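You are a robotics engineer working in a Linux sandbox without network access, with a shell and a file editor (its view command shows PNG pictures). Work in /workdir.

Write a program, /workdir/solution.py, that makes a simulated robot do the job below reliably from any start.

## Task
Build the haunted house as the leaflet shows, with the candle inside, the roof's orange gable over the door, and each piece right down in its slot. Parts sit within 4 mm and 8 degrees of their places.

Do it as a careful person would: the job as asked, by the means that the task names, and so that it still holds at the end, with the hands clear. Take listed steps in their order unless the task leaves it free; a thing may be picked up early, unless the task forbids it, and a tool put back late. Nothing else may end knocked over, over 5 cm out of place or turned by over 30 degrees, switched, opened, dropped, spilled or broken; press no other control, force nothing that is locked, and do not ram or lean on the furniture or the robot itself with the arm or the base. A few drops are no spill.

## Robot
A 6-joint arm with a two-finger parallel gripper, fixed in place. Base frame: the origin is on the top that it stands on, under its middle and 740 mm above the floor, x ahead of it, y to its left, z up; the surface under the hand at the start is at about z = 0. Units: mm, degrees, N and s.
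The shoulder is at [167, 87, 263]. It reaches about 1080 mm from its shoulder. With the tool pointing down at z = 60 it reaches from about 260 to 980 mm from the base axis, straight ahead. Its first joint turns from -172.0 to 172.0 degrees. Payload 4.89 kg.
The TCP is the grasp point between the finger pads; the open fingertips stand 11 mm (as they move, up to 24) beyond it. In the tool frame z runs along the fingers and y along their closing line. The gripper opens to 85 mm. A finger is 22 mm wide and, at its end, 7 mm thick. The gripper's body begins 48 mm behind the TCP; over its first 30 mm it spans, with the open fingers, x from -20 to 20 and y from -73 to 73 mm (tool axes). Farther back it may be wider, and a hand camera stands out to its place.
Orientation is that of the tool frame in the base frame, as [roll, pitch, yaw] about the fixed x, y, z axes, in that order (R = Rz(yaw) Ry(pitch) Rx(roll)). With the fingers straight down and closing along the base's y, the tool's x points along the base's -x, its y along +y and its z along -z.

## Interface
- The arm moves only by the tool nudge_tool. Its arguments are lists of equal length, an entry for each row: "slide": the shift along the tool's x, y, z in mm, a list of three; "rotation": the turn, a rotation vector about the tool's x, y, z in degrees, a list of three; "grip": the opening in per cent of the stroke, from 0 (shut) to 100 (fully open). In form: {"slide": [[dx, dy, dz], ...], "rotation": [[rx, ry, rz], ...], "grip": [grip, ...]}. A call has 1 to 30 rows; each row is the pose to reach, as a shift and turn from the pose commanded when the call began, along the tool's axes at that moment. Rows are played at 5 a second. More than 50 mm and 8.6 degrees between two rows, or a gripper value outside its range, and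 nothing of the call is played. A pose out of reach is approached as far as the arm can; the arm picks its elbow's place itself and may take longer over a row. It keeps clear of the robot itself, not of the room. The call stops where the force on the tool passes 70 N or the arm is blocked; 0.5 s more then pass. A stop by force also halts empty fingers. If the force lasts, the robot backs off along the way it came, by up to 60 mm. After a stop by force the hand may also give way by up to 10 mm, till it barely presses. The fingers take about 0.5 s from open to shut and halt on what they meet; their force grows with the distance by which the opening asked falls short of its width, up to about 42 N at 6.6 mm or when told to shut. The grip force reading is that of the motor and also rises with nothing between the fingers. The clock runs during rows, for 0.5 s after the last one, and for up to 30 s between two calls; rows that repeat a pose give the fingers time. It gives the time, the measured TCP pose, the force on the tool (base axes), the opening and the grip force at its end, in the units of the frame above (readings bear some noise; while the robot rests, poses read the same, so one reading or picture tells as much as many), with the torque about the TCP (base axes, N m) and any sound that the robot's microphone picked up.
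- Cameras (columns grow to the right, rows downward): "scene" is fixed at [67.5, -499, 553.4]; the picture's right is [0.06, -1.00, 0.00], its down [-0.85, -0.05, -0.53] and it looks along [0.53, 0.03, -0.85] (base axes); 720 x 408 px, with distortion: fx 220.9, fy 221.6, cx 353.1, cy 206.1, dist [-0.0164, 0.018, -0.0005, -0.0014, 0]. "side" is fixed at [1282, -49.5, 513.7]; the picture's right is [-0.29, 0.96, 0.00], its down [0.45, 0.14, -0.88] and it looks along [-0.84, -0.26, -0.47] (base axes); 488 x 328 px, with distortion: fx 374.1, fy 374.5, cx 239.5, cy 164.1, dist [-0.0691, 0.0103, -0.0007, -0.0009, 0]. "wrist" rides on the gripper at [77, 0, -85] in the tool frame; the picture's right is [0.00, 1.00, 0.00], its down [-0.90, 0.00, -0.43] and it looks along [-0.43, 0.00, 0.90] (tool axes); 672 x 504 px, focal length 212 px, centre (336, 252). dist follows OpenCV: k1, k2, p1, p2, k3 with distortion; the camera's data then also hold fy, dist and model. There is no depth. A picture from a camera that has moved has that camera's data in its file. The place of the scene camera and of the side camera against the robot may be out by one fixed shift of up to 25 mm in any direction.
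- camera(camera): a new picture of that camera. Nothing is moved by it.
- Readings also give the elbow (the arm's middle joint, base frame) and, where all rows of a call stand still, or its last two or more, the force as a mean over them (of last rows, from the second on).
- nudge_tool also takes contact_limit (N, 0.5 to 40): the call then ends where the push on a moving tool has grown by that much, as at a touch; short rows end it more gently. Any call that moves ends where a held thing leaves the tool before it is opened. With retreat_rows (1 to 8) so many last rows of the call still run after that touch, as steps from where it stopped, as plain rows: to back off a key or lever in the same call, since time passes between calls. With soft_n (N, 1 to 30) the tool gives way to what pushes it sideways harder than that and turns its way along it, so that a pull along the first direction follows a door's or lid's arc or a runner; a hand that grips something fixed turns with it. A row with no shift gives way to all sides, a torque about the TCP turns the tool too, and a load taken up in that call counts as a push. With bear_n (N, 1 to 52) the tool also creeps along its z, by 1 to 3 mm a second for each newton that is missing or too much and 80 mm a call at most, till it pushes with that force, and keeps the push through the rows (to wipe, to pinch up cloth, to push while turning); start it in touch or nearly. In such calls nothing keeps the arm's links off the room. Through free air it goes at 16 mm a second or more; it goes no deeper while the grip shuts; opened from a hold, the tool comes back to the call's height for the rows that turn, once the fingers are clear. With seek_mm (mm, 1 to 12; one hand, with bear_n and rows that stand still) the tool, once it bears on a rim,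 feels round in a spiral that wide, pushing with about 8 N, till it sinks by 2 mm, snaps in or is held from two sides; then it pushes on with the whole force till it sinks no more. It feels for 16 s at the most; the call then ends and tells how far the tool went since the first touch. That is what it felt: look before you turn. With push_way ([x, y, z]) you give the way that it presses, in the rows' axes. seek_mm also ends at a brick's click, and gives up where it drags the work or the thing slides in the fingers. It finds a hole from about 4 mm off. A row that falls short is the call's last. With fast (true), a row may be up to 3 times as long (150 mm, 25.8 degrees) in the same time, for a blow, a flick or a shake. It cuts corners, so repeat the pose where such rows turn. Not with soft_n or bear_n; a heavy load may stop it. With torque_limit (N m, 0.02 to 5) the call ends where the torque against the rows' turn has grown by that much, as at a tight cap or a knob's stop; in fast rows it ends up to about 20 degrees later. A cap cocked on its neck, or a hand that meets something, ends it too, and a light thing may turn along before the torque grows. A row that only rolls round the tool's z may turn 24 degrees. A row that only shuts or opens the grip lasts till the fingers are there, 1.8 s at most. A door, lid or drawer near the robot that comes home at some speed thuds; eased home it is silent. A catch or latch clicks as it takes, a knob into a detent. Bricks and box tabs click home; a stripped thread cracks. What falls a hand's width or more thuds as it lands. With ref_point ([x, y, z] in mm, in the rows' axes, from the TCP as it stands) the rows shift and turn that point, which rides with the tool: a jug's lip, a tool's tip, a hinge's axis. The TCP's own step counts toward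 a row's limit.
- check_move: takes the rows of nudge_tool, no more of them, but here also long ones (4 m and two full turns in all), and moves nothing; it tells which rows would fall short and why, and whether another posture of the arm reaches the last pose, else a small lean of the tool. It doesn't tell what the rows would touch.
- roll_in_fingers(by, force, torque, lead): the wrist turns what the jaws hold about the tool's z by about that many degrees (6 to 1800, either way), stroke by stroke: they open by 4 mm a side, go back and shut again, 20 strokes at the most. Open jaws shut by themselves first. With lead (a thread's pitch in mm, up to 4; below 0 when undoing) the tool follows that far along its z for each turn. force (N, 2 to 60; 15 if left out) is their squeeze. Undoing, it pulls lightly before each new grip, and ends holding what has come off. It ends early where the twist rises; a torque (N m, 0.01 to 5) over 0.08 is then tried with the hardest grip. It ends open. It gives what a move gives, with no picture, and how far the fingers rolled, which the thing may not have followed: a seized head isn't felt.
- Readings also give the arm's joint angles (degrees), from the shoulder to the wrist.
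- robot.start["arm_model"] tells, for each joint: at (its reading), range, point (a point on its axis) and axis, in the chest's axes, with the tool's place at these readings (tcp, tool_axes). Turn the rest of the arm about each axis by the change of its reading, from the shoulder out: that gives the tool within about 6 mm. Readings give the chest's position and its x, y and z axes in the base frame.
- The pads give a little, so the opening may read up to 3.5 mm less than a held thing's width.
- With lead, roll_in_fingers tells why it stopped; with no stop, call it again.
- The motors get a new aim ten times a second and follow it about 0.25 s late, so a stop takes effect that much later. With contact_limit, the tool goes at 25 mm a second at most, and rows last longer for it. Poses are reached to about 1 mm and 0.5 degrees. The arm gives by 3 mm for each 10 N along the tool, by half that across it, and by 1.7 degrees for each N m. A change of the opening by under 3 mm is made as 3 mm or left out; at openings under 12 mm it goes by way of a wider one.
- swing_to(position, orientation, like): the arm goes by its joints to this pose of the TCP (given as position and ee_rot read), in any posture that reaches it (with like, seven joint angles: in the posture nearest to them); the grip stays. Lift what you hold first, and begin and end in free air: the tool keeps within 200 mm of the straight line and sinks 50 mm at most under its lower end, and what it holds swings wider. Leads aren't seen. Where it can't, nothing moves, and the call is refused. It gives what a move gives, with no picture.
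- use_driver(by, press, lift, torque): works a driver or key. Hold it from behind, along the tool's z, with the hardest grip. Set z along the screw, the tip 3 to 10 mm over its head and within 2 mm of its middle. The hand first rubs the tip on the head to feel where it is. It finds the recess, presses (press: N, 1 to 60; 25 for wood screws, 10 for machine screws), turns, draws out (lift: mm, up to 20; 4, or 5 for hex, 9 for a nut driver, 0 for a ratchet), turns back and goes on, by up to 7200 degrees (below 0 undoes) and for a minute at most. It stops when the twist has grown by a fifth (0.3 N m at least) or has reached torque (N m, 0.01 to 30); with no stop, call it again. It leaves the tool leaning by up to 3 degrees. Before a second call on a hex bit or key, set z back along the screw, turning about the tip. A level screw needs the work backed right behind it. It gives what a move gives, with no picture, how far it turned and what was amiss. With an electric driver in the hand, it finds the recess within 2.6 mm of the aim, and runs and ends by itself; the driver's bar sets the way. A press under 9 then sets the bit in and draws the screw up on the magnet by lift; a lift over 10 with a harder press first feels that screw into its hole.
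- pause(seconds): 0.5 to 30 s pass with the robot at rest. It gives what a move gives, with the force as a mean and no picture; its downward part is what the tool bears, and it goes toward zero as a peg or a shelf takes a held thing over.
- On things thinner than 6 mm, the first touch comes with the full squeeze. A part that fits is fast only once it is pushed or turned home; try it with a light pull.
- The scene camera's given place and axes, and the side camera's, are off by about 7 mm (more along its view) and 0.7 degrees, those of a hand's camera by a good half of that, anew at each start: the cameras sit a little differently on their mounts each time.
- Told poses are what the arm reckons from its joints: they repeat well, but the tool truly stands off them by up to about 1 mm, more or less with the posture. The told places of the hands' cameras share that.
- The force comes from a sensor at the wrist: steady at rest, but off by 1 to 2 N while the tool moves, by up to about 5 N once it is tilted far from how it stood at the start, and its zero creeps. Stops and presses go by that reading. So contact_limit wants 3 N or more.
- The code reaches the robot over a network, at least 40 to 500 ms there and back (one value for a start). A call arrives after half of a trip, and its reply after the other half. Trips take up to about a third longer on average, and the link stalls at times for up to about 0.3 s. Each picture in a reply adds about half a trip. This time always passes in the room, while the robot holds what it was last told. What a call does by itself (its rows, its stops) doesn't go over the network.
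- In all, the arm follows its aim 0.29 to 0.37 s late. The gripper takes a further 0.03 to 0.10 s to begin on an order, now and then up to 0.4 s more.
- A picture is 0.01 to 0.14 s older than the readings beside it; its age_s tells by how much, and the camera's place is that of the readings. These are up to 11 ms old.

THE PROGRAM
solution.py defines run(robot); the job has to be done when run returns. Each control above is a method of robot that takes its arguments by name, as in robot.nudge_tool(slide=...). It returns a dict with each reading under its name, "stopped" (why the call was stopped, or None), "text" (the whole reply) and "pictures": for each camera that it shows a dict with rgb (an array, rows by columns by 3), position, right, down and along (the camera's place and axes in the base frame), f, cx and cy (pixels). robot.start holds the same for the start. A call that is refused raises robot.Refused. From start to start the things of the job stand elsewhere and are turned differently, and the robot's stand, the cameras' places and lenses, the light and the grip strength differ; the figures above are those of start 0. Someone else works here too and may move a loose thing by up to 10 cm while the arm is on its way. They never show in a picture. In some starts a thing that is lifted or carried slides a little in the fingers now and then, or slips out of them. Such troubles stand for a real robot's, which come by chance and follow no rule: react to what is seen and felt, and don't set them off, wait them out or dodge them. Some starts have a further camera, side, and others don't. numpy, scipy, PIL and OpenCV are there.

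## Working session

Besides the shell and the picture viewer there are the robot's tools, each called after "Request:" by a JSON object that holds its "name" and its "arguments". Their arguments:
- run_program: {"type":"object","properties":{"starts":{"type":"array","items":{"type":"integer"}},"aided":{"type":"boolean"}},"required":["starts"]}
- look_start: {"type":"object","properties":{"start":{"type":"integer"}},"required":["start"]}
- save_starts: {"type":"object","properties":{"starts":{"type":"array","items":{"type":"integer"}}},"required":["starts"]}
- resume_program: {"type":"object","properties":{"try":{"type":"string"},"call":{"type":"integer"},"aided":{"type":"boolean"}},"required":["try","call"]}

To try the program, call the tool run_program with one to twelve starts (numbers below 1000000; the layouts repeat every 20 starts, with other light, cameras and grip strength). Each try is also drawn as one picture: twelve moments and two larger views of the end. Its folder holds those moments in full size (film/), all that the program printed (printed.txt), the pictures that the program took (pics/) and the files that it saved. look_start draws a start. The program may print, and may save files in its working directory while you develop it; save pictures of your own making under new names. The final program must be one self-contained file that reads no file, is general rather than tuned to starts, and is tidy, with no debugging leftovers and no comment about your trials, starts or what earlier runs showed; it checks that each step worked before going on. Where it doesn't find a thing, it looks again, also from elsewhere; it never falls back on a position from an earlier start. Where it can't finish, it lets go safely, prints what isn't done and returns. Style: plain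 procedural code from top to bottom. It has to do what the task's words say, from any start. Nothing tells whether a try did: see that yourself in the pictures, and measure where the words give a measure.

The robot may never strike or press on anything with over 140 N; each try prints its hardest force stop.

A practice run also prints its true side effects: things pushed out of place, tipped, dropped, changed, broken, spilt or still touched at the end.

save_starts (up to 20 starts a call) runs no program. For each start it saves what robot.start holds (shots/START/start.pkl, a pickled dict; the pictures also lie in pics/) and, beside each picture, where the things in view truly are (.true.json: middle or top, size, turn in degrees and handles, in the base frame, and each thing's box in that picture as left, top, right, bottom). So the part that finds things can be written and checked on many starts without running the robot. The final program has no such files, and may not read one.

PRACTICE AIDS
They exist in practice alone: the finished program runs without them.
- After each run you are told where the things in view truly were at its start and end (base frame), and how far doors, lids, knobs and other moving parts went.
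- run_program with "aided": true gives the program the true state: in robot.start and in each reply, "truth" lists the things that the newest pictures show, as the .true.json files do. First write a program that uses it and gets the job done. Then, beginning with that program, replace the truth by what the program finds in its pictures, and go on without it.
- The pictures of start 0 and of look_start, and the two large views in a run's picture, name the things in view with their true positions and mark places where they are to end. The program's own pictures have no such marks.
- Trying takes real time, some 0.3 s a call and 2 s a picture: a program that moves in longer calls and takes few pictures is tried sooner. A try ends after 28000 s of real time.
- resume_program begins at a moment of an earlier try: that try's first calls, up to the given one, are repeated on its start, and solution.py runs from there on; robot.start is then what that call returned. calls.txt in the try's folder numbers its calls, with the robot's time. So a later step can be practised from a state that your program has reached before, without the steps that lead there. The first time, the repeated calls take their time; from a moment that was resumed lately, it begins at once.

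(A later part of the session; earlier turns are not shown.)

```bash
cd /workdir && wc -l src/*.py && cat src/a_geo.py src/b_kit.py
```

```text
  193 src/a_geo.py
  145 src/b_kit.py
  233 src/c_vision.py
  179 src/d_motion.py
  226 src/e_find.py
  299 src/f_build.py
   50 src/z_dev.py
 1325 total
"""Builds the haunted house kit in the order of its leaflet.

Every piece is found by matching a drawing of it to the wrist camera's pictures. A grip is
chosen that clears everything near by, the piece is lowered by feel, and its seat is checked
in a new picture. Lengths are in mm, angles in degrees, poses are 4 x 4 matrices.
"""
from functools import lru_cache
from itertools import product
from types import SimpleNamespace

import cv2
import numpy as np
from numpy.linalg import inv, norm
from scipy.optimize import least_squares
from scipy.spatial.transform import Rotation


# ---------------------------------------------------------------- poses

def shift(x=0.0, y=0.0, z=0.0):
    pose = np.eye(4)
    pose[:3, 3] = x, y, z
    return pose


def turn(x=0.0, y=0.0, z=0.0):
    """The pose that turns by this rotation vector."""
    pose = np.eye(4)
    pose[:3, :3] = Rotation.from_rotvec([x, y, z], degrees=True).as_matrix()
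    return pose


def rotation_vector(pose):
    return Rotation.from_matrix(pose[:3, :3]).as_rotvec(degrees=True)


def moved(pose, points):
    return points @ pose[:3, :3].T + pose[:3, 3]


def heading(pose):
    return np.degrees(np.arctan2(pose[1, 0], pose[0, 0]))


def apart(item, pose, other):
    """How far the item's middle moves, and how far it turns, from one pose to the other."""
    return norm(moved(pose, item.middle) - moved(other, item.middle)), norm(rotation_vector(inv(pose) @ other))


def slant(pose):
    """How far a pose's z axis is from the vertical."""
    return np.degrees(np.arccos(np.clip(pose[2, 2], -1, 1)))


# ---------------------------------------------------------------- shapes

def mirrored(*half):
    """A symmetric outline from the x, z pairs of its right half."""
    half = np.reshape(half, (-1, 2)).astype(float)
    return np.vstack([half, half[half[:, 0] > 0][::-1] * [-1, 1]])


def oblong(x, y, length, width):
    return np.array([x, y]) + np.array([[-1, -1], [1, -1], [1, 1], [-1, 1]]) * [length / 2, width / 2]


def oval(x, y, length, width, corners=24):
    angles = np.arange(corners) * 2 * np.pi / corners
    return np.column_stack([x + length / 2 * np.cos(angles), y + width / 2 * np.sin(angles)])


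def edge_samples(start, end, normals, spacing, round_only=False):
    """Points along an edge, each with its direction and the normals of the two faces beside it."""
    length = norm(end - start)
    count = max(1, round(length / spacing))
    return [[*(start + (end - start) * (i + 0.5) / count), *(end - start) / length,
             *normals[0], *normals[1], round_only] for i in range(count)]


def mark(outline, level, axis, side, spacing=3):
    """The edges of something drawn on, or cut into, a face."""
    corners = np.insert(outline, axis, level, axis=1)
    normal = np.eye(3)[axis] * side
    return [sample for start, end in zip(corners, np.roll(corners, -1, axis=0))
            for sample in edge_samples(start, end, (normal, normal), spacing)]


def prism(outline, low, high, axis=1, spacing=3):
    """An outline drawn out along one axis, with its edges and a map of the distance from it."""
    if cv2.contourArea(outline.astype(np.float32), oriented=True) < 0:
        outline = outline[::-1]
    along = np.roll(outline, -1, axis=0) - outline
    sides = np.insert(along[:, ::-1] * [1, -1] / norm(along, axis=1)[:, None], axis, 0, axis=1)
    ends = [np.insert(outline, axis, level, axis=1) for level in (low, high)]
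    edges = []
    for i, side in enumerate(sides):
        for corners, sign in zip(ends, (-1, 1)):
            edges += edge_samples(corners[i], corners[(i + 1) % len(sides)],
                                  (side, sign * np.eye(3)[axis]), spacing)
        edges += edge_samples(ends[0][i], ends[1][i], (side, sides[i - 1]), spacing,
                              side @ sides[i - 1] > 0.85)
    origin = outline.min(axis=0) - 30
    inside = np.zeros((2 * np.ptp(outline, axis=0) + 121).astype(int)[::-1], np.uint8)
    cv2.fillPoly(inside, [np.round((outline - origin) * 32).astype(np.int32)], 1, shift=4)
    distance = (cv2.distanceTransform(1 - inside, cv2.DIST_L2, 5)
                - cv2.distanceTransform(inside, cv2.DIST_L2, 5) + inside) / 2
    corners = np.vstack(ends)
    return SimpleNamespace(axis=axis, origin=origin, distance=distance, edges=edges,
                           corners=corners, low=corners.min(axis=0), high=corners.max(axis=0))


def block(x, y, length, width, low, high, spacing=3):
    return prism(oblong(x, y, length, width), low, high, 2, spacing)


def solid_distance(solid, points):
    """How far points lie outside a prism; below 0 inside it."""
    flat = (np.delete(points, solid.axis, axis=-1) - solid.origin) * 2
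    cell = np.clip(np.round(flat), 0, np.array(solid.distance.shape[::-1]) - 1).astype(int)
    across = solid.distance[cell[..., 1], cell[..., 0]] + np.maximum(norm(flat - cell, axis=-1) - 1, 0) / 2
    depth = points[..., solid.axis]
    beyond = np.maximum(solid.low[solid.axis] - depth, depth - solid.high[solid.axis])
    return np.hypot(np.maximum(across, 0), np.maximum(beyond, 0)) + np.minimum(np.maximum(across, beyond), 0)


def thing(name, solids, marks=(), **more):
    """A rigid thing made of prisms; its pose stays None until it has been seen."""
    edges = np.array([e for solid in solids for e in solid.edges] + list(marks))
    corners = np.vstack([solid.corners for solid in solids])
    low, high = corners.min(axis=0), corners.max(axis=0)
    inner = np.random.default_rng(0).uniform(low, high, (1500, 3))
    inner = inner[np.min([solid_distance(solid, inner) for solid in solids], axis=0) < -1.2][:40]
    return SimpleNamespace(name=name, solids=solids, edges=edges, corners=corners, inner=inner, pose=None,
                           surface=np.vstack([edges[:, :3], corners]), middle=(low + high) / 2, **more)


def placed(item, pose):
    """A copy of a thing at another pose."""
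    return SimpleNamespace(**{**vars(item), "pose": pose})


def distance_to(item, points):
    local = moved(inv(item.pose), points)
    return np.min([solid_distance(solid, local) for solid in item.solids], axis=0)


def clearance(mover, items, enough=30.0):
    """The least gap between a thing and the others or the table, up to `enough`."""
    own = moved(mover.pose, mover.surface)
    least = min(enough, own[:, 2].min())
    for item in items:
        theirs = moved(item.pose, item.surface)
        for body, bounds, points in ((item, theirs, own), (mover, own, theirs)):
            near = ((points > bounds.min(axis=0) - enough) & (points < bounds.max(axis=0) + enough)).all(axis=1)
            if near.any():
                least = min(least, distance_to(body, points[near]).min())
    return least


def hidden(items, points, eye):
    """Which of the points cannot be seen from the eye because of these things."""
    covered = np.zeros(len(points), bool)
    for item in items:
        start, end = moved(inv(item.pose), points), moved(inv(item.pose), eye)
        way = end - start + 1e-9
        for solid in item.solids:
            bounds = np.sort([(solid.low + 0.3 - start) / way, (solid.high - 0.3 - start) / way], axis=0)
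            enter, leave = np.maximum(bounds[0].max(axis=1), 0), np.minimum(bounds[1].min(axis=1), 1)
            near = np.flatnonzero((enter < leave) & ~covered)
            steps = np.linspace(enter[near], leave[near], 26)[1:-1, :, None]
            covered[near] = (solid_distance(solid, start[near] + steps * way[near]) < -0.3).any(axis=0)
    return covered


def fingertip(opening):
    """How far the fingertips stand beyond the TCP at this opening."""
    return np.sqrt(57.5 ** 2 - (opening / 2 - 5.7) ** 2) - 33


@lru_cache(maxsize=None)
def hand(opening):
    """The gripper with its camera and the wrist, in the tool's frame."""
    y, z = opening / 2, fingertip(opening)
    pad = np.array([[y, z], [y + 7.5, z], [y + 9, z - 38], [y, z - 38]])
    links = np.array([[y + 1, z - 38], [y + 26, z - 39], [y + 32, z - 46], [66 + y / 7, -78],
                      [60 + y / 7, -92], [5, -92], [5, -72]])
    solids = [prism(pad * [side, 1], -11, 11, 0) for side in (-1, 1)]
    solids += [prism(links * [side, 1], -17, 17, 0, 6) for side in (-1, 1)]
    solids += [block(0, 0, 40, 60, -110, -50, 6), block(-42, 0, 22, 54, -128, -92, 6),
               block(80, 0, 32, 46, -124, -88, 6), block(50, 0, 30, 14, -140, -106, 6),
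               prism(oval(0, 0, 78, 78), -200, -110, 2, 12),
               prism(oval(0, 0, 116, 116), -300, -200, 2, 20)]
    return thing("hand", solids)


# ---------------------------------------------------------------- the kit
# A piece's frame has z up and x along its face, with the origin in the middle of the edge it stands on.
# The plinth's and the board's frames have x to the right and y to the back, seen from the door.

THICK = 5.0
BOARD_TOP, HOLDER_TOP, PLINTH_TOP = 6.0, 18.0, 24.0
FLIP = turn(x=180)


def grips(width, frame, leans, bite, cost=0, yaws=(0, 180)):
    """Ways to pinch along a frame's y axis, the fingertips reaching `bite` beyond its origin."""
    return [SimpleNamespace(width=width, cost=cost, sink=0,
                            pose=frame @ turn(z=yaw) @ FLIP @ turn(y=lean) @ shift(z=bite - fingertip(width)))
            for lean in leans for yaw in yaws]


def by_faces(*points):
    """Grips on both faces of a flat piece, from all round; the first point is the preferred one."""
    return [grip for i, (x, z) in enumerate(points)
            for grip in grips(THICK, shift(x, 0, z), range(0, 360, 15 if i else 10), 14, 25 * bool(i))]


def by_edges(width, z, spin=0, cost=40):
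    """Grips across a flat piece. The shallow ones take it off a surface, with a corner of each pad."""
    frame = shift(z=z) @ turn(y=spin) @ turn(z=90)
    ways = grips(width, frame, range(0, 360, 15), 11, cost)
    for face, lean, yaw in product((90, -90), (0, 30, -30, 45, -45, 57, -57), (0, 180)):
        pose = (frame @ turn(y=face) @ shift(z=-THICK / 2) @ turn(z=yaw) @ FLIP @ turn(y=lean)
                @ shift(11 * np.sign(lean), 0, -fingertip(width)))
        ways.append(SimpleNamespace(width=width, cost=cost + 30, sink=4, pose=pose))
    return ways


def flat(name, colour, outline, drawn, **more):
    """A piece cut from plywood and painted alike on both faces."""
    marks = [e for side in (-1, 1) for shape in drawn for e in mark(shape, side * THICK / 2, 1, side)]
    return thing(name, [prism(outline, -THICK / 2, THICK / 2, spacing=2.5)], marks, colour=colour, flat=True,
                 alike=[np.eye(4), turn(z=180)], rests=[turn(x=90), turn(x=-90)], **more)


def make_plinth():
    slots = [(-66, -13, 16.4), (-14, -13, 16.4), (-66, 63, 16.4), (-14, 63, 16.4), (79, 35, 18.4),
             (60, -34, 14.4), (100, -66, 22.4), (-88, -68, 30.4), (8, -68, 30.4)]
    drawn = [oblong(x, y, length, 5.4) for x, y, length in slots] + [oval(-40, 25, 38, 38)]
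    drawn += [oval(x, y, 14, 12, 12) for x, y in ((-40.5, -26.4), (-37.5, -42.1), (-40.5, -57.8), (-37.5, -73.4))]
    return thing("plinth", [block(0, 0, 250, 170, BOARD_TOP, PLINTH_TOP, 5)],
                 [e for shape in drawn for e in mark(shape, PLINTH_TOP, 2, 1, 4)], colour=(74, 79, 63))


def make_board():
    """The board with the holders that the flat pieces are supplied in."""
    holders = [(-215, 135, 82), (-360, 135, 82), (-215, 50, 60), (-360, 50, 60), (-190, -30, 44), (-285, -30, 44),
               (-375, -30, 36), (205, -40, 23), (300, -40, 28), (375, 130, 32), (375, 40, 36)]
    solids = [block(x, y, length, 19, BOARD_TOP, HOLDER_TOP, 5) for x, y, length in holders]
    solids += [block(-290, -95, 23, 23, BOARD_TOP, HOLDER_TOP, 5), block(0, 20, 860, 320, 0, BOARD_TOP, 10)]
    return thing("board", solids)


def make_leaflet():
    """The room to leave for the leaflet on its easel behind the board, and for the wall behind that."""
    return thing("leaflet", [prism(np.array([[192.0, 0], [390, 0], [390, 270]]), -215, 265, 0, 12),
                             prism(oblong(440, 350, 100, 700), -800, 800, 0, 200)])


def make_pieces(plinth):
    """The pieces in the leaflet's order. Each has a seat on its base, and holders that it fits, its own first."""
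    gable = (0, 135.4, 37, 95, 39.5, 82, 40.3, 74, 40.3, 39, 45.7, 39, 45.7, 84.8, 56, 73.5, 56, 0,
             34, 0, 34, -8.4, 32, -11.4, 20, -11.4, 18, -8.4, 18, 0)
    gable_grips = by_faces((0, 97), (0, 62), (-28, 22), (28, 22)) + by_edges(76, 93) + by_edges(76, 99)
    gable_holders = [shift(-215, 135, HOLDER_TOP), shift(-360, 135, HOLDER_TOP)]
    rails = [shift(-215, 50, BOARD_TOP), shift(-360, 50, BOARD_TOP)]
    candle = thing("candle", [prism(oval(0, 0, 36, 36), 0, 33.3, 2), prism(oval(0, 0, 6, 6, 12), 39, 48, 2)],
                   colour=(215, 200, 167), flat=False, alike=[turn(z=z) for z in range(0, 360, 90)],
                   rests=[np.eye(4), turn(y=90)], base=plinth, seat=shift(-40, 25, 12), holders=[],
                   grips=grips(36, shift(z=26), (0,), 8.5, 0, range(0, 360, 15))
                   + grips(36, shift(z=17), (-135, -90, -45, 45, 90, 135), 8, 20, range(0, 360, 15)))
    door_wall = flat("door wall", (74, 46, 90), mirrored(*gable, 12, 0, 12, 37, 0, 48),
                     [oval(0, 76, 24, 24), oblong(-26, 30, 14, 22), oblong(26, 30, 14, 22)],
                     base=plinth, seat=shift(-40, -13, PLINTH_TOP), holders=gable_holders, grips=gable_grips)
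    window_wall = flat("window wall", (90, 85, 86), mirrored(*gable), [oblong(0, 45, 26, 38)],
                       base=plinth, seat=shift(-40, 63, PLINTH_TOP), holders=gable_holders[::-1], grips=gable_grips)
    side_walls = [flat(f"{side} wall", (69, 92, 40),
                       mirrored(52, 78, 52, 0, 44, 0, 40.7, 6, 40.7, 39, 35.3, 39, 35.3, 6, 32, 0),
                       [oblong(-16, 39.5, 16, 26), oblong(16, 39.5, 16, 26)],
                       base=plinth, seat=shift(x, 25, PLINTH_TOP) @ turn(z=-90),
                       holders=[rail @ stood for rail in rails[::order]
                                for stood in (np.eye(4), shift(-39, 0, 52) @ turn(y=90), shift(39, 0, 52) @ turn(y=-90))],
                       grips=by_faces((0, 46), (-20, 50), (20, 50), (0, 28)) + by_edges(78, 39, 90))
                  for side, x, order in (("right", 3, 1), ("left", -83, -1))]
    panels = [shift(48 * side, y, 24) @ turn(y=48 * side) @ turn(x=90) for side in (-1, 1) for y in (-32, 0, 32)]
    roof = thing("roof", [prism(mirrored(9, 91.6, 9, 71, 73, 0, 66.5, 0, 0, 73.5), -58, 58, spacing=4)],
                 mark(oblong(0, 36, 9.4, 9.4), 91.6, 2, 1) + mark(oblong(0, -40, 9.4, 5.4), 91.6, 2, 1)
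                 + [e for side in (-1, 1) for e in mark(mirrored(0, 73.5, 20, 51.5), 58 * side, 1, side)],
                 colour=(45, 42, 43), flat=False, alike=[np.eye(4)],
                 rests=[np.eye(4), turn(x=90), turn(x=-90), turn(y=125), turn(y=-125)],
                 base=plinth, seat=shift(-40, 25, 84.3), holders=[],
                 grips=grips(18, shift(z=83) @ turn(z=90), range(-30, 31, 10), 9.5)
                 + [grip for y in (-35, 35) for grip in grips(18, shift(0, y, 83) @ turn(z=90), range(-90, 91, 15), 2, 40)]
                 + [grip for panel in panels for grip in grips(THICK, panel, range(0, 360, 15), 10, 40)])
    bat = flat("bat", (40, 33, 32),
               mirrored(0, 35, 2, 35, 4, 40, 6, 32, 8, 30, 19, 38, 35, 34, 33, 21, 26, 22, 20, 17, 13, 20, 6.5, 15,
                        6, 0, 4.5, 0, 4.5, -6, 3, -9), [oval(x, 26.5, 4.4, 4.4, 8) for x in (-2.6, 2.6)],
               base=roof, seat=shift(0, -40, 91.6), holders=[shift(205, -40, HOLDER_TOP)],
               grips=by_faces((0, 22), (-18, 27), (18, 27)) + by_edges(69, 28) + by_edges(12, 5))
    stripes = [e for side in (-1, 1) for z in (8, 17.5, 27) for e in mark(oblong(0, z, 19, 4.7), 10 * side, 0, side)]
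    chimney = thing("chimney", [block(0, 0, 24.6, 24.6, 30.6, 35.5), block(0, 0, 20, 20, 0, 30.6),
                                block(0, 0, 9, 9, -10, 0)],
                    stripes, colour=(134, 66, 50), flat=False, alike=[np.eye(4), turn(z=180)],
                    rests=[np.eye(4), FLIP] + [turn(y=85.5) @ turn(z=z) for z in range(0, 360, 90)],
                    base=roof, seat=shift(0, 36, 91.6), holders=[shift(-290, -95, HOLDER_TOP) @ turn(z=z) for z in (0, 90)],
                    grips=grips(24.6, shift(z=26), (0, 15, -15), 14, 0, range(0, 360, 90))
                    + grips(24.6, shift(z=32), range(0, 360, 15), 3, 30, range(0, 360, 90))
                    + grips(20, shift(z=15), (90, -90), 7, 30, range(0, 360, 90)))
    trunk = flat("trunk", (70, 48, 31),
                 mirrored(2.7, 37, 2.7, 68, 5, 73, 10, 72, 11, 65, 22, 66, 28, 86, 34, 84, 30, 64, 41, 62, 40, 55,
                          25, 56, 11, 50, 11, 16, 17, 0, 9, 0, 9, -8.4, 7, -11.4), [],
                 base=plinth, seat=shift(79, 35, PLINTH_TOP), holders=[shift(375, 130, HOLDER_TOP)],
                 grips=by_faces((0, 40), (0, 14), (-22, 61), (22, 61)) + by_edges(22, 32))
    crown = flat("crown", (105, 78, 46),
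                 mirrored(0, 124, 5, 120, 7.5, 82.5, 20, 85.5, 23.5, 105, 29, 104, 27.5, 86, 39, 84.5, 38, 78,
                          23, 78, 10, 66, 11, 0, 2.7, 0, 2.7, 37), [],
                 base=plinth, seat=shift(79, 35, PLINTH_TOP) @ turn(z=-90),
                 holders=[shift(375, 40, BOARD_TOP), *rails],
                 grips=by_faces((0, 100), (0, 72), (0, 45), (0, 18)) + by_edges(20.5, 52) + by_edges(21, 30))
    gravestone = flat("gravestone", (110, 105, 100),
                      mirrored(0, 42, 6, 40.8, 11.3, 37.3, 14.8, 32, 16, 26, 16, 0, 11, 0, 11, -8.4, 9, -11.4),
                      [mirrored(2, 34.5, 2, 28.5, 7.5, 28.5, 7.5, 24.5, 2, 24.5, 2, 11)],
                      base=plinth, seat=shift(100, -66, PLINTH_TOP), holders=[shift(-375, -30, HOLDER_TOP)],
                      grips=by_faces((0, 22), (0, 30), (0, 5)) + by_edges(32, 22) + by_edges(32, 12))
    ghost = flat("ghost", (150, 142, 125),
                 mirrored(0, 56, 5.4, 55, 10, 52, 13, 47.4, 14, 42, 14, 29, 21, 31, 20, 26, 14, 19, 17, 0,
                          7, 0, 7, -8.4, 5, -11.4), [oval(x, z, 5, 7, 8) for x, z in ((-5, 41), (5, 41), (0, 31))],
                 base=plinth, seat=shift(60, -34, PLINTH_TOP), holders=[shift(300, -40, HOLDER_TOP), *trunk.holders],
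                 grips=by_faces((-4, 28), (4, 28), (0, 40), (0, 10)) + by_edges(28, 41) + by_edges(41, 28))
    fence_holders = [shift(-190, -30, HOLDER_TOP), shift(-285, -30, HOLDER_TOP)]
    fences = [flat(f"{side} fence", (150, 72, 35),
                   mirrored(0, 41, 4, 35, 4, 29, 9, 29, 9, 35, 13, 41, 17, 35, 17, 29, 22, 29, 22, 35, 26, 41,
                            30, 35, 30, 0, 15, 0, 15, -8.4, 13, -11.4),
                   [oblong(x, 15, 5, 15) for x in (-19.5, -6.5, 6.5, 19.5)],
                   base=plinth, seat=shift(x, -68, PLINTH_TOP), holders=fence_holders[::order],
                   grips=by_faces((0, 21), (-16, 21), (16, 21)) + by_edges(60, 22, cost=0))
              for side, x, order in (("right", 8, 1), ("left", -88, -1))]
    return [candle, door_wall, window_wall, *side_walls, roof, bat, chimney, trunk, crown, gravestone, ghost, *fences]
```

```bash
cd /workdir && cat src/c_vision.py src/d_motion.py
```

```text
# ---------------------------------------------------------------- pictures

SLIDING = np.array([30, 30, 0, 0, 0, 15])      # how far x, y, z and the turns about them may be out
ROCKING = np.array([30, 30, 10, 20, 20, 15])
PINCHED = np.array([10, 2, 10, 2, 15, 2])
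DIRECTIONS = 8


def make_view(picture, mount, gripper):
    """A wrist picture with its camera's pose and its gradients."""
    told = camera_pose(picture)
    rgb = cv2.GaussianBlur(picture["rgb"].astype(np.float32), (0, 0), 0.6)
    across, down = (cv2.Sobel(rgb, -1, dx, 1 - dx, ksize=1) / 2 for dx in (1, 0))
    grain = np.percentile(np.sqrt((across ** 2 + down ** 2).sum(axis=2)), 25)
    return SimpleNamespace(told=told, pose=told @ mount, rgb=rgb, across=across, down=down, gripper=gripper,
                           weakest=max(3 * grain, 2.5), focal=picture["f"], maps=None,
                           centre=np.array([picture["cx"], picture["cy"]]), size=np.array(rgb.shape[1::-1]))


def project(view, points):
    local = moved(inv(view.pose), points)
    return view.centre + view.focal * local[..., :2] / np.maximum(local[..., 2:], 1)


def in_picture(view, pixels, margin=4):
    return ((pixels > margin) & (pixels < view.size - 1 - margin)).all(axis=-1)


def sample(image, pixels):
    return cv2.remap(image, pixels.astype(np.float32), None, cv2.INTER_CUBIC, borderMode=cv2.BORDER_REPLICATE)


def seen_edges(item, pose, view, others=()):
    """The item's visible edge points, their pixels, and the directions across the edges there."""
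    edges, eye = item.edges, view.pose[:3, 3]
    sight = moved(inv(pose), eye) - edges[:, :3]
    first, second = ((sight * edges[:, i:i + 3]).sum(axis=1) > 0 for i in (6, 9))
    edges = edges[np.where(edges[:, 12] > 0, first ^ second, first | second)]
    points = moved(pose, edges[:, :3])
    pixels = project(view, points)
    along = project(view, moved(pose, edges[:, :3] + edges[:, 3:6])) - pixels
    length = norm(along, axis=1)
    keep = in_picture(view, pixels) & (length > 0.15) & ~hidden([placed(item, pose), *others], points, eye)
    return edges[keep, :3], pixels[keep], along[keep][:, ::-1] * [1, -1] / length[keep, None]


def nearest_edges(view, pixels, normals, reach):
    """How many pixels along its normal each point is from an edge in the picture, and its strength."""
    steps = np.arange(-reach - 0.5, reach + 0.6, 0.5)
    line = pixels[:, None] + normals[:, None] * steps[:, None]
    across, down = sample(view.across, line), sample(view.down, line)
    u, v = normals[:, None, :1], normals[:, None, 1:]
    strength, aslant = norm(across * u + down * v, axis=2), norm(across * v - down * u, axis=2)
    before, here, after = strength[:, :-2], strength[:, 1:-1], strength[:, 2:]
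    peaks = (here >= before) & (here > after) & (here > view.weakest) & (here > 1.3 * aslant[:, 1:-1])
    merit = peaks * np.sqrt(here) * np.exp(-(steps[1:-1] / reach) ** 2)
    best = np.arange(len(pixels)), merit.argmax(axis=1)
    bend = np.minimum(before[best] - 2 * here[best] + after[best], -1e-6)
    offsets = steps[1:-1][best[1]] + np.clip(0.25 * (before[best] - after[best]) / bend, -0.5, 0.5)
    return offsets, here[best] * peaks[best]


def edge_pairs(item, pose, view, others, reach):
    """Model points matched with edges in the picture: points, edge pixels, normals and weights."""
    points, pixels, normals = seen_edges(item, pose, view, [view.gripper, *others])
    if len(points) == 0:
        return points, pixels, normals, np.zeros(0)
    offsets, strength = nearest_edges(view, pixels, normals, reach)
    return points, pixels + normals * offsets[:, None], normals, strength / (strength + view.weakest)


def misfit(view, pose, pairs):
    points, pixels, normals, weights = pairs
    return ((project(view, moved(pose, points)) - pixels) * normals).sum(axis=1) * weights


def agreement(item, pose, views, others):
    """The share of the item's visible edges that the pictures show just where they should be."""
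    found = total = 0
    for view in views:
        points, pixels, normals, weights = edge_pairs(item, pose, view, others, 1.5)
        offsets = misfit(view, pose, (points, pixels, normals, 1))
        found += ((weights > 0) * np.exp(-(offsets / 0.9) ** 2)).sum()
        total += len(points)
    return found / max(total, 25)


def adjusted(pose, middle, change, axes=np.eye(4)):
    """The pose after a shift, and a turn about the thing's middle, along the given axes."""
    frame = axes.copy()
    frame[:3, 3] = moved(pose, middle)
    return frame @ shift(*change[:3]) @ turn(*change[3:]) @ inv(frame) @ pose


def refine(item, pose, views, others, freedom, reaches=(3, 2, 1.5, 1.5), axes=np.eye(4)):
    """Pulls a pose onto the edges in the pictures; returns it with how well it agrees."""
    spread = np.diag(freedom)[:, freedom > 0]
    for reach in reaches:
        pairs = [edge_pairs(item, pose, view, others, reach) for view in views]

        def errors(change):
            trial = adjusted(pose, item.middle, spread @ change, axes)
            return np.concatenate([misfit(v, trial, p) for v, p in zip(views, pairs)] + [2 * change])

        change = least_squares(errors, np.zeros(spread.shape[1]), loss="soft_l1", f_scale=reach / 8, max_nfev=12).x
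        pose = adjusted(pose, item.middle, spread @ change, axes)
    return pose, agreement(item, pose, views, others)


def calibrate(plinth, views):
    """Finds the plinth's pose together with how the camera truly sits on its mount."""
    start, found = plinth.pose, np.zeros(9)

    def apply(values):
        mount = shift(*values[:3]) @ turn(*values[3:6])
        for view in views:
            view.pose = view.told @ mount
        plinth.pose = start @ shift(*values[6:8]) @ turn(z=values[8])
        return mount

    for reach in (12, 8, 5, 3, 2, 1.5, 1.5):
        pairs = [edge_pairs(plinth, plinth.pose, view, [], reach) for view in views]

        def errors(values):
            apply(values)
            return np.concatenate([misfit(v, plinth.pose, p) for v, p in zip(views, pairs)]
                                  + [values[:3] / 20, values[3:6] / 2])

        found = least_squares(errors, found, loss="soft_l1", f_scale=reach / 8).x
        mount = apply(found)
    return mount, agreement(plinth, plinth.pose, views, [])


def likeness(rgb, colour):
    """How much each pixel looks like this paint, from 0 to 1, in brighter or dimmer light."""
    def tones(values):
        red, green, blue = np.moveaxis(np.log(np.maximum(values, 0) + 5), -1, 0)
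        return red - blue, green - (red + blue) / 2, (red + green + blue) / 3

    (warm, green, light), (own_warm, own_green, own_light) = tones(rgb), tones(np.array(colour, np.float32))
    return np.exp(-((warm - own_warm) / (0.2 + 0.25 * abs(own_warm))) ** 2
                  - ((green - own_green) / (0.08 + 0.25 * abs(own_green))) ** 2 - ((light - own_light) / 0.8) ** 2)


def edge_maps(view):
    """For each of a few directions, how clearly an edge runs across it at or next to each pixel."""
    if view.maps is None:
        view.maps = np.zeros((DIRECTIONS, *view.rgb.shape[:2]), np.float32)
        for i in range(DIRECTIONS):
            u, v = float(np.cos(np.pi * i / DIRECTIONS)), float(np.sin(np.pi * i / DIRECTIONS))
            excess = np.maximum(norm(view.across * u + view.down * v, axis=2)
                                - norm(view.across * v - view.down * u, axis=2) - view.weakest / 3, 0)
            view.maps[i] = cv2.dilate(excess / (excess + 1.5 * view.weakest), np.ones((2, 2)))
    return view.maps


def direction_layers(u, v):
    return np.round(np.arctan2(v, u) * (DIRECTIONS / np.pi)).astype(int) % DIRECTIONS


def nearest_pixels(view, x, y, z):
    """The rows and columns for points given in the camera's frame."""
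    scale = np.float32(view.focal) / np.maximum(z, 1)
    return [np.clip(along * scale + np.float32(view.centre[i] + 0.5), 0, view.size[i] - 1).astype(int)
            for i, along in ((1, y), (0, x))]


def old_pixels(view, points, offsets):
    local = (moved(inv(view.pose), points).astype(np.float32).T[:, None]
             + (offsets @ view.pose[:3, :3]).astype(np.float32).T[:, :, None])
    return nearest_pixels(view, *local)


def shifted_scores(item, pose, offsets, view, paint):
    """A quick score by edges and colour for the item at each of many shifts from a pose."""
    points, _, normals = seen_edges(item, pose, view)
    if len(points) < 12:
        return np.zeros(len(offsets))
    some = np.linspace(0, len(points) - 1, min(len(points), 120)).astype(int)
    layers = np.round(np.arctan2(normals[some, 1], normals[some, 0]) / np.pi * DIRECTIONS).astype(int) % DIRECTIONS
    edges = edge_maps(view)[(layers, *old_pixels(view, moved(pose, points[some]), offsets))].mean(axis=1)
    return edges * np.sqrt(paint[tuple(old_pixels(view, moved(pose, item.inner), offsets))].mean(axis=1))


def painted_share(item, pose, views, others):
    """How well the colour inside the item's outline suits it."""
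    values = []
    for view in views:
        points = moved(pose, item.inner)
        pixels = project(view, points)
        free = in_picture(view, pixels) & ~hidden([view.gripper, *others], points, view.pose[:3, 3])
        values += list(likeness(sample(view.rgb, pixels[None])[0], item.colour)[free])
    return np.mean(values) if values else 0.0


def search(item, stances, spots, views, others, freedom):
    """Tries every stance on every spot that has the item's colour; returns the best poses, best first."""
    paints = [likeness(view.rgb, item.colour) for view in views]
    guesses = []
    for view, paint in zip(views, paints):
        eye = view.pose[:3, 3]
        middles = spots + np.mean([moved(stance, item.middle) for stance in stances], axis=0)
        pixels = project(view, middles)
        likely = in_picture(view, pixels) & (sample_near(paint, pixels) > 0.45)
        likely[likely] = ~hidden([view.gripper, *others], middles[likely], eye)
        tiles = np.floor((spots[likely] - eye)[:, :2] / (0.4 * eye[2]) + 0.5)
        for tile in np.unique(tiles, axis=0):
            group = spots[likely][(tiles == tile).all(axis=1)]
            centre = group.mean(axis=0)
            for stance in stances:
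                scores = shifted_scores(item, shift(*centre) @ stance, group - centre, view, paint)
                guesses.append((scores.max(), shift(*group[scores.argmax()]) @ stance, eye))
    results, tried = [], []
    for _, pose, eye in sorted(guesses, key=lambda guess: -guess[0]):
        if len(tried) == 10:
            break
        if any(norm(moved(pose, item.corners) - moved(other, item.corners), axis=1).max() < 8 for other in tried):
            continue
        tried.append(pose)
        way = eye - moved(pose, item.middle)
        lifts = np.outer(np.arange(-20, 41, 2.0), way / way[2]) * (freedom[2] > 0)
        scores = sum(shifted_scores(item, pose, lifts, view, paint) for view, paint in zip(views, paints))
        pose, fit = refine(item, shift(*lifts[scores.argmax()]) @ pose, views, others, freedom, (4, 3, 2, 1.5))
        results.append((fit * painted_share(item, pose, views, others) ** 0.3, pose))
    return sorted(results, key=lambda result: -result[0])


def sample_near(image, pixels):
    """The highest value within a few pixels of each point."""
    cells = np.clip(np.round(pixels), 0, np.array(image.shape[::-1]) - 1).astype(int)
    return cv2.dilate(cv2.blur(image, (3, 3)), np.ones((7, 7)))[cells[:, 1], cells[:, 0]]


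# ---------------------------------------------------------------- moving

class Setback(Exception):
    """A step did not work; it may be tried again after a new look."""


def tool_pose(reply):
    pose = shift(*reply["position"])
    pose[:3, :3] = Rotation.from_euler("xyz", reply["ee_rot"], degrees=True).as_matrix()
    return pose


def camera_pose(picture):
    pose = shift(*picture["position"])
    axes = np.column_stack([picture[key] for key in ("right", "down", "along")])
    pose[:3, :3] = Rotation.from_matrix(axes).as_matrix()
    return pose


def measure_arm(start):
    """The lengths of the arm's links."""
    model = start["arm_model"]
    points, axes = np.array(model["point"]), np.array(model["axis"])
    planar = points - np.outer(points @ axes[1], axes[1])
    wrist = points[5] + (points[6] - points[5]) @ axes[5] * axes[5]
    return SimpleNamespace(shoulder=points[0] + start["chest position"], offset=(wrist - points[0]) @ axes[1],
                           upper=norm(planar[3] - planar[1]), fore=norm(planar[4] - planar[3]),
                           link=norm(wrist - points[5]), hand=norm(wrist - model["tcp"]))


def posture(cell, pose):
    """With the tool at this pose: the first and last joint's angles, the arm's stretch and its wrist joints."""
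    arm = cell.arm
    wrist = pose[:3, 3] - arm.hand * pose[:3, 2]
    x, y, _ = wrist - arm.shoulder
    first = np.arctan2(y, x) - np.arcsin(min(1, arm.offset / np.hypot(x, y)))
    across = np.array([-np.sin(first), np.cos(first), 0])
    last = np.arctan2(across @ pose[:3, 0], across @ pose[:3, 1])
    knuckle = wrist - arm.link * (pose[:3, 1] * np.sin(last) - pose[:3, 0] * np.cos(last))
    joints = np.array([wrist, knuckle, knuckle - arm.offset * across])
    return SimpleNamespace(first=np.degrees(first), last=np.degrees(last), across=across, joints=joints,
                           stretch=norm(joints[2] - arm.shoulder) / (arm.upper + arm.fore))


def within_range(cell, pose):
    """A quick test of whether the arm can have the tool at this pose."""
    if slant(pose) < 108:
        return False
    joints = posture(cell, pose)
    return abs(joints.last) < 165 and 0.2 < joints.stretch < 0.99


def arm_room(cell, pose):
    """The gap round the wrist joints and the forearm."""
    arm, joints = cell.arm, posture(cell, pose)
    way = joints.joints[2] - arm.shoulder
    bend = np.arccos(np.clip((arm.upper ** 2 + way @ way - arm.fore ** 2) / (2 * arm.upper * norm(way)), -1, 1))
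    elbow = arm.shoulder + moved(turn(*-np.degrees(bend) * joints.across), way) * arm.upper / norm(way)
    chain = [*joints.joints, elbow]
    points = np.vstack([np.linspace(start, end, 8) for start, end in zip(chain, chain[1:])])
    return min(points[:, 2].min(), *(distance_to(item, points).min() for item in surroundings(cell)), 1000) - 62


def unwound(cell, pose):
    """A pose as position, lean and yaw, the yaw counted on so that the last joint stays in its range."""
    axis = np.cross([0, 0, -1], pose[:3, 2])
    lean = axis / max(norm(axis), 1e-9) * (180 - slant(pose))
    yaw = heading(turn(*-lean) @ pose)
    joints = posture(cell, pose)
    return np.array([*pose[:3, 3], *lean, yaw + 360 * round((180 + joints.first - joints.last - yaw) / 360)])


def path(cell, stops, step=45.0, swing=8.0, start=None):
    """Poses that lead through the stops in short steps."""
    poses, here = [], unwound(cell, cell.tool if start is None else start)
    for stop in stops:
        way = unwound(cell, stop) - here
        count = int(max(1, np.ceil(norm(way[:3]) / step), np.ceil((norm(way[3:6]) + abs(way[6])) / swing)))
        for point in here + np.outer(np.arange(1, count + 1) / count, way):
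            poses.append(shift(*point[:3]) @ turn(*point[3:6]) @ turn(z=point[6]) @ FLIP)
        here = here + way
    return poses


def as_rows(cell, poses):
    steps = [inv(cell.tool) @ pose for pose in poses]
    return dict(slide=[step[:3, 3].tolist() for step in steps],
                rotation=[rotation_vector(step).tolist() for step in steps],
                grip=[cell.opening / 85 * 100] * len(steps))


def reachable(cell, stops):
    """Asks the robot whether the arm can go through these poses."""
    poses = next(rows for size in (1, 2, 4) if len(rows := path(cell, stops, 120 * size, 35 * size)) <= 30)
    try:
        return "would fall short" not in cell.robot.check_move(**as_rows(cell, poses))
    except cell.robot.Refused:
        return False


def play(cell, poses, touch=None):
    """Moves through the poses; with `touch` only until the tool pushes that hard. Tells if it got there."""
    options = {} if touch is None else {"contact_limit": touch}
    for first in range(0, len(poses), 30):
        rows = poses[first:first + 30]
        reply = cell.robot.nudge_tool(**as_rows(cell, rows), **options)
        cell.measured, cell.width = tool_pose(reply), reply["gripper_width"]
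        cell.reply = reply  #dev
        miss = inv(rows[-1]) @ cell.measured
        # The arm rests a little off its aim, so the aim is only drawn part of the way to the reading.
        share = 0.4 if norm(miss[:3, 3]) < 1.2 and not reply["stopped"] else 1.0
        cell.tool = rows[-1] @ shift(*share * miss[:3, 3]) @ turn(*share * rotation_vector(miss))
        if reply["stopped"] and touch is None: log("   stopped", brief(reply), reply["stopped"])  #dev
        if "heard" in reply["text"]: log("   SOUND", [l for l in reply["text"].split("\n") if "heard" in l])  #dev
        if cell.held is not None and cell.width < 2:
            piece, cell.held = cell.held, None
            piece.pose, piece.lost_at, piece.on = None, moved(cell.measured @ cell.hold, piece.middle), None
            raise Setback(f"the {piece.name} slipped out of the fingers")
        if reply["stopped"] or norm(miss[:3, 3]) > 5:
            return False
    return True


def go(cell, stops, step=45.0):
    poses = path(cell, stops, step)
    if not play(cell, poses + poses[-1:]):
        raise Setback("the arm was stopped on its way")


def set_fingers(cell, opening):
    cell.opening = min(opening, 85)
    play(cell, [cell.tool])


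def at_height(pose, height):
    return shift(z=height - pose[2, 3]) @ pose


def surroundings(cell, *left_out):
    return [item for item in cell.things
            if item.pose is not None and all(item is not other for other in (*left_out, cell.held))]


def room(cell, pose, opening, enough=30.0):
    """The gap that the arm, with what it holds, would have at this pose."""
    movers = [placed(hand(round(opening)), pose)]
    if cell.held is not None:
        movers.append(placed(cell.held, pose @ cell.hold))
    return min(arm_room(cell, pose) + 10, *(clearance(mover, surroundings(cell), enough) for mover in movers))


def route(cell, goal, opening):
    """The lowest way up, across and down to the goal that clears everything; None if there is none."""
    lowest = max(cell.tool[2, 3], goal[2, 3])
    for height in np.arange(lowest, max(lowest, 340) + 1, 15):
        stops = [at_height(cell.tool, height), at_height(goal, height), goal]
        across = path(cell, stops[1:2], 35, 15, stops[0])
        if all(room(cell, pose, opening, 22) >= 22 for pose in stops[:1] + across[::-1]):
            return stops if reachable(cell, stops) else None
    return None


def travel(cell, goal, opening=None):
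    """Goes to the goal, by way of the middle of the table if the direct way is barred."""
    opening = cell.width if opening is None else min(opening, 85)
    stops = route(cell, goal, max(opening, cell.width))
    if stops is None:
        detour = route(cell, cell.rest, cell.width)
        if detour is not None:
            go(cell, detour)
            stops = route(cell, goal, max(opening, cell.width))
    if stops is None:
        raise Setback("there is no clear way for the arm")
    if cell.held is None and abs(opening - cell.opening) > 1:
        go(cell, stops[:1])
        cell.opening = opening
    go(cell, stops)
```

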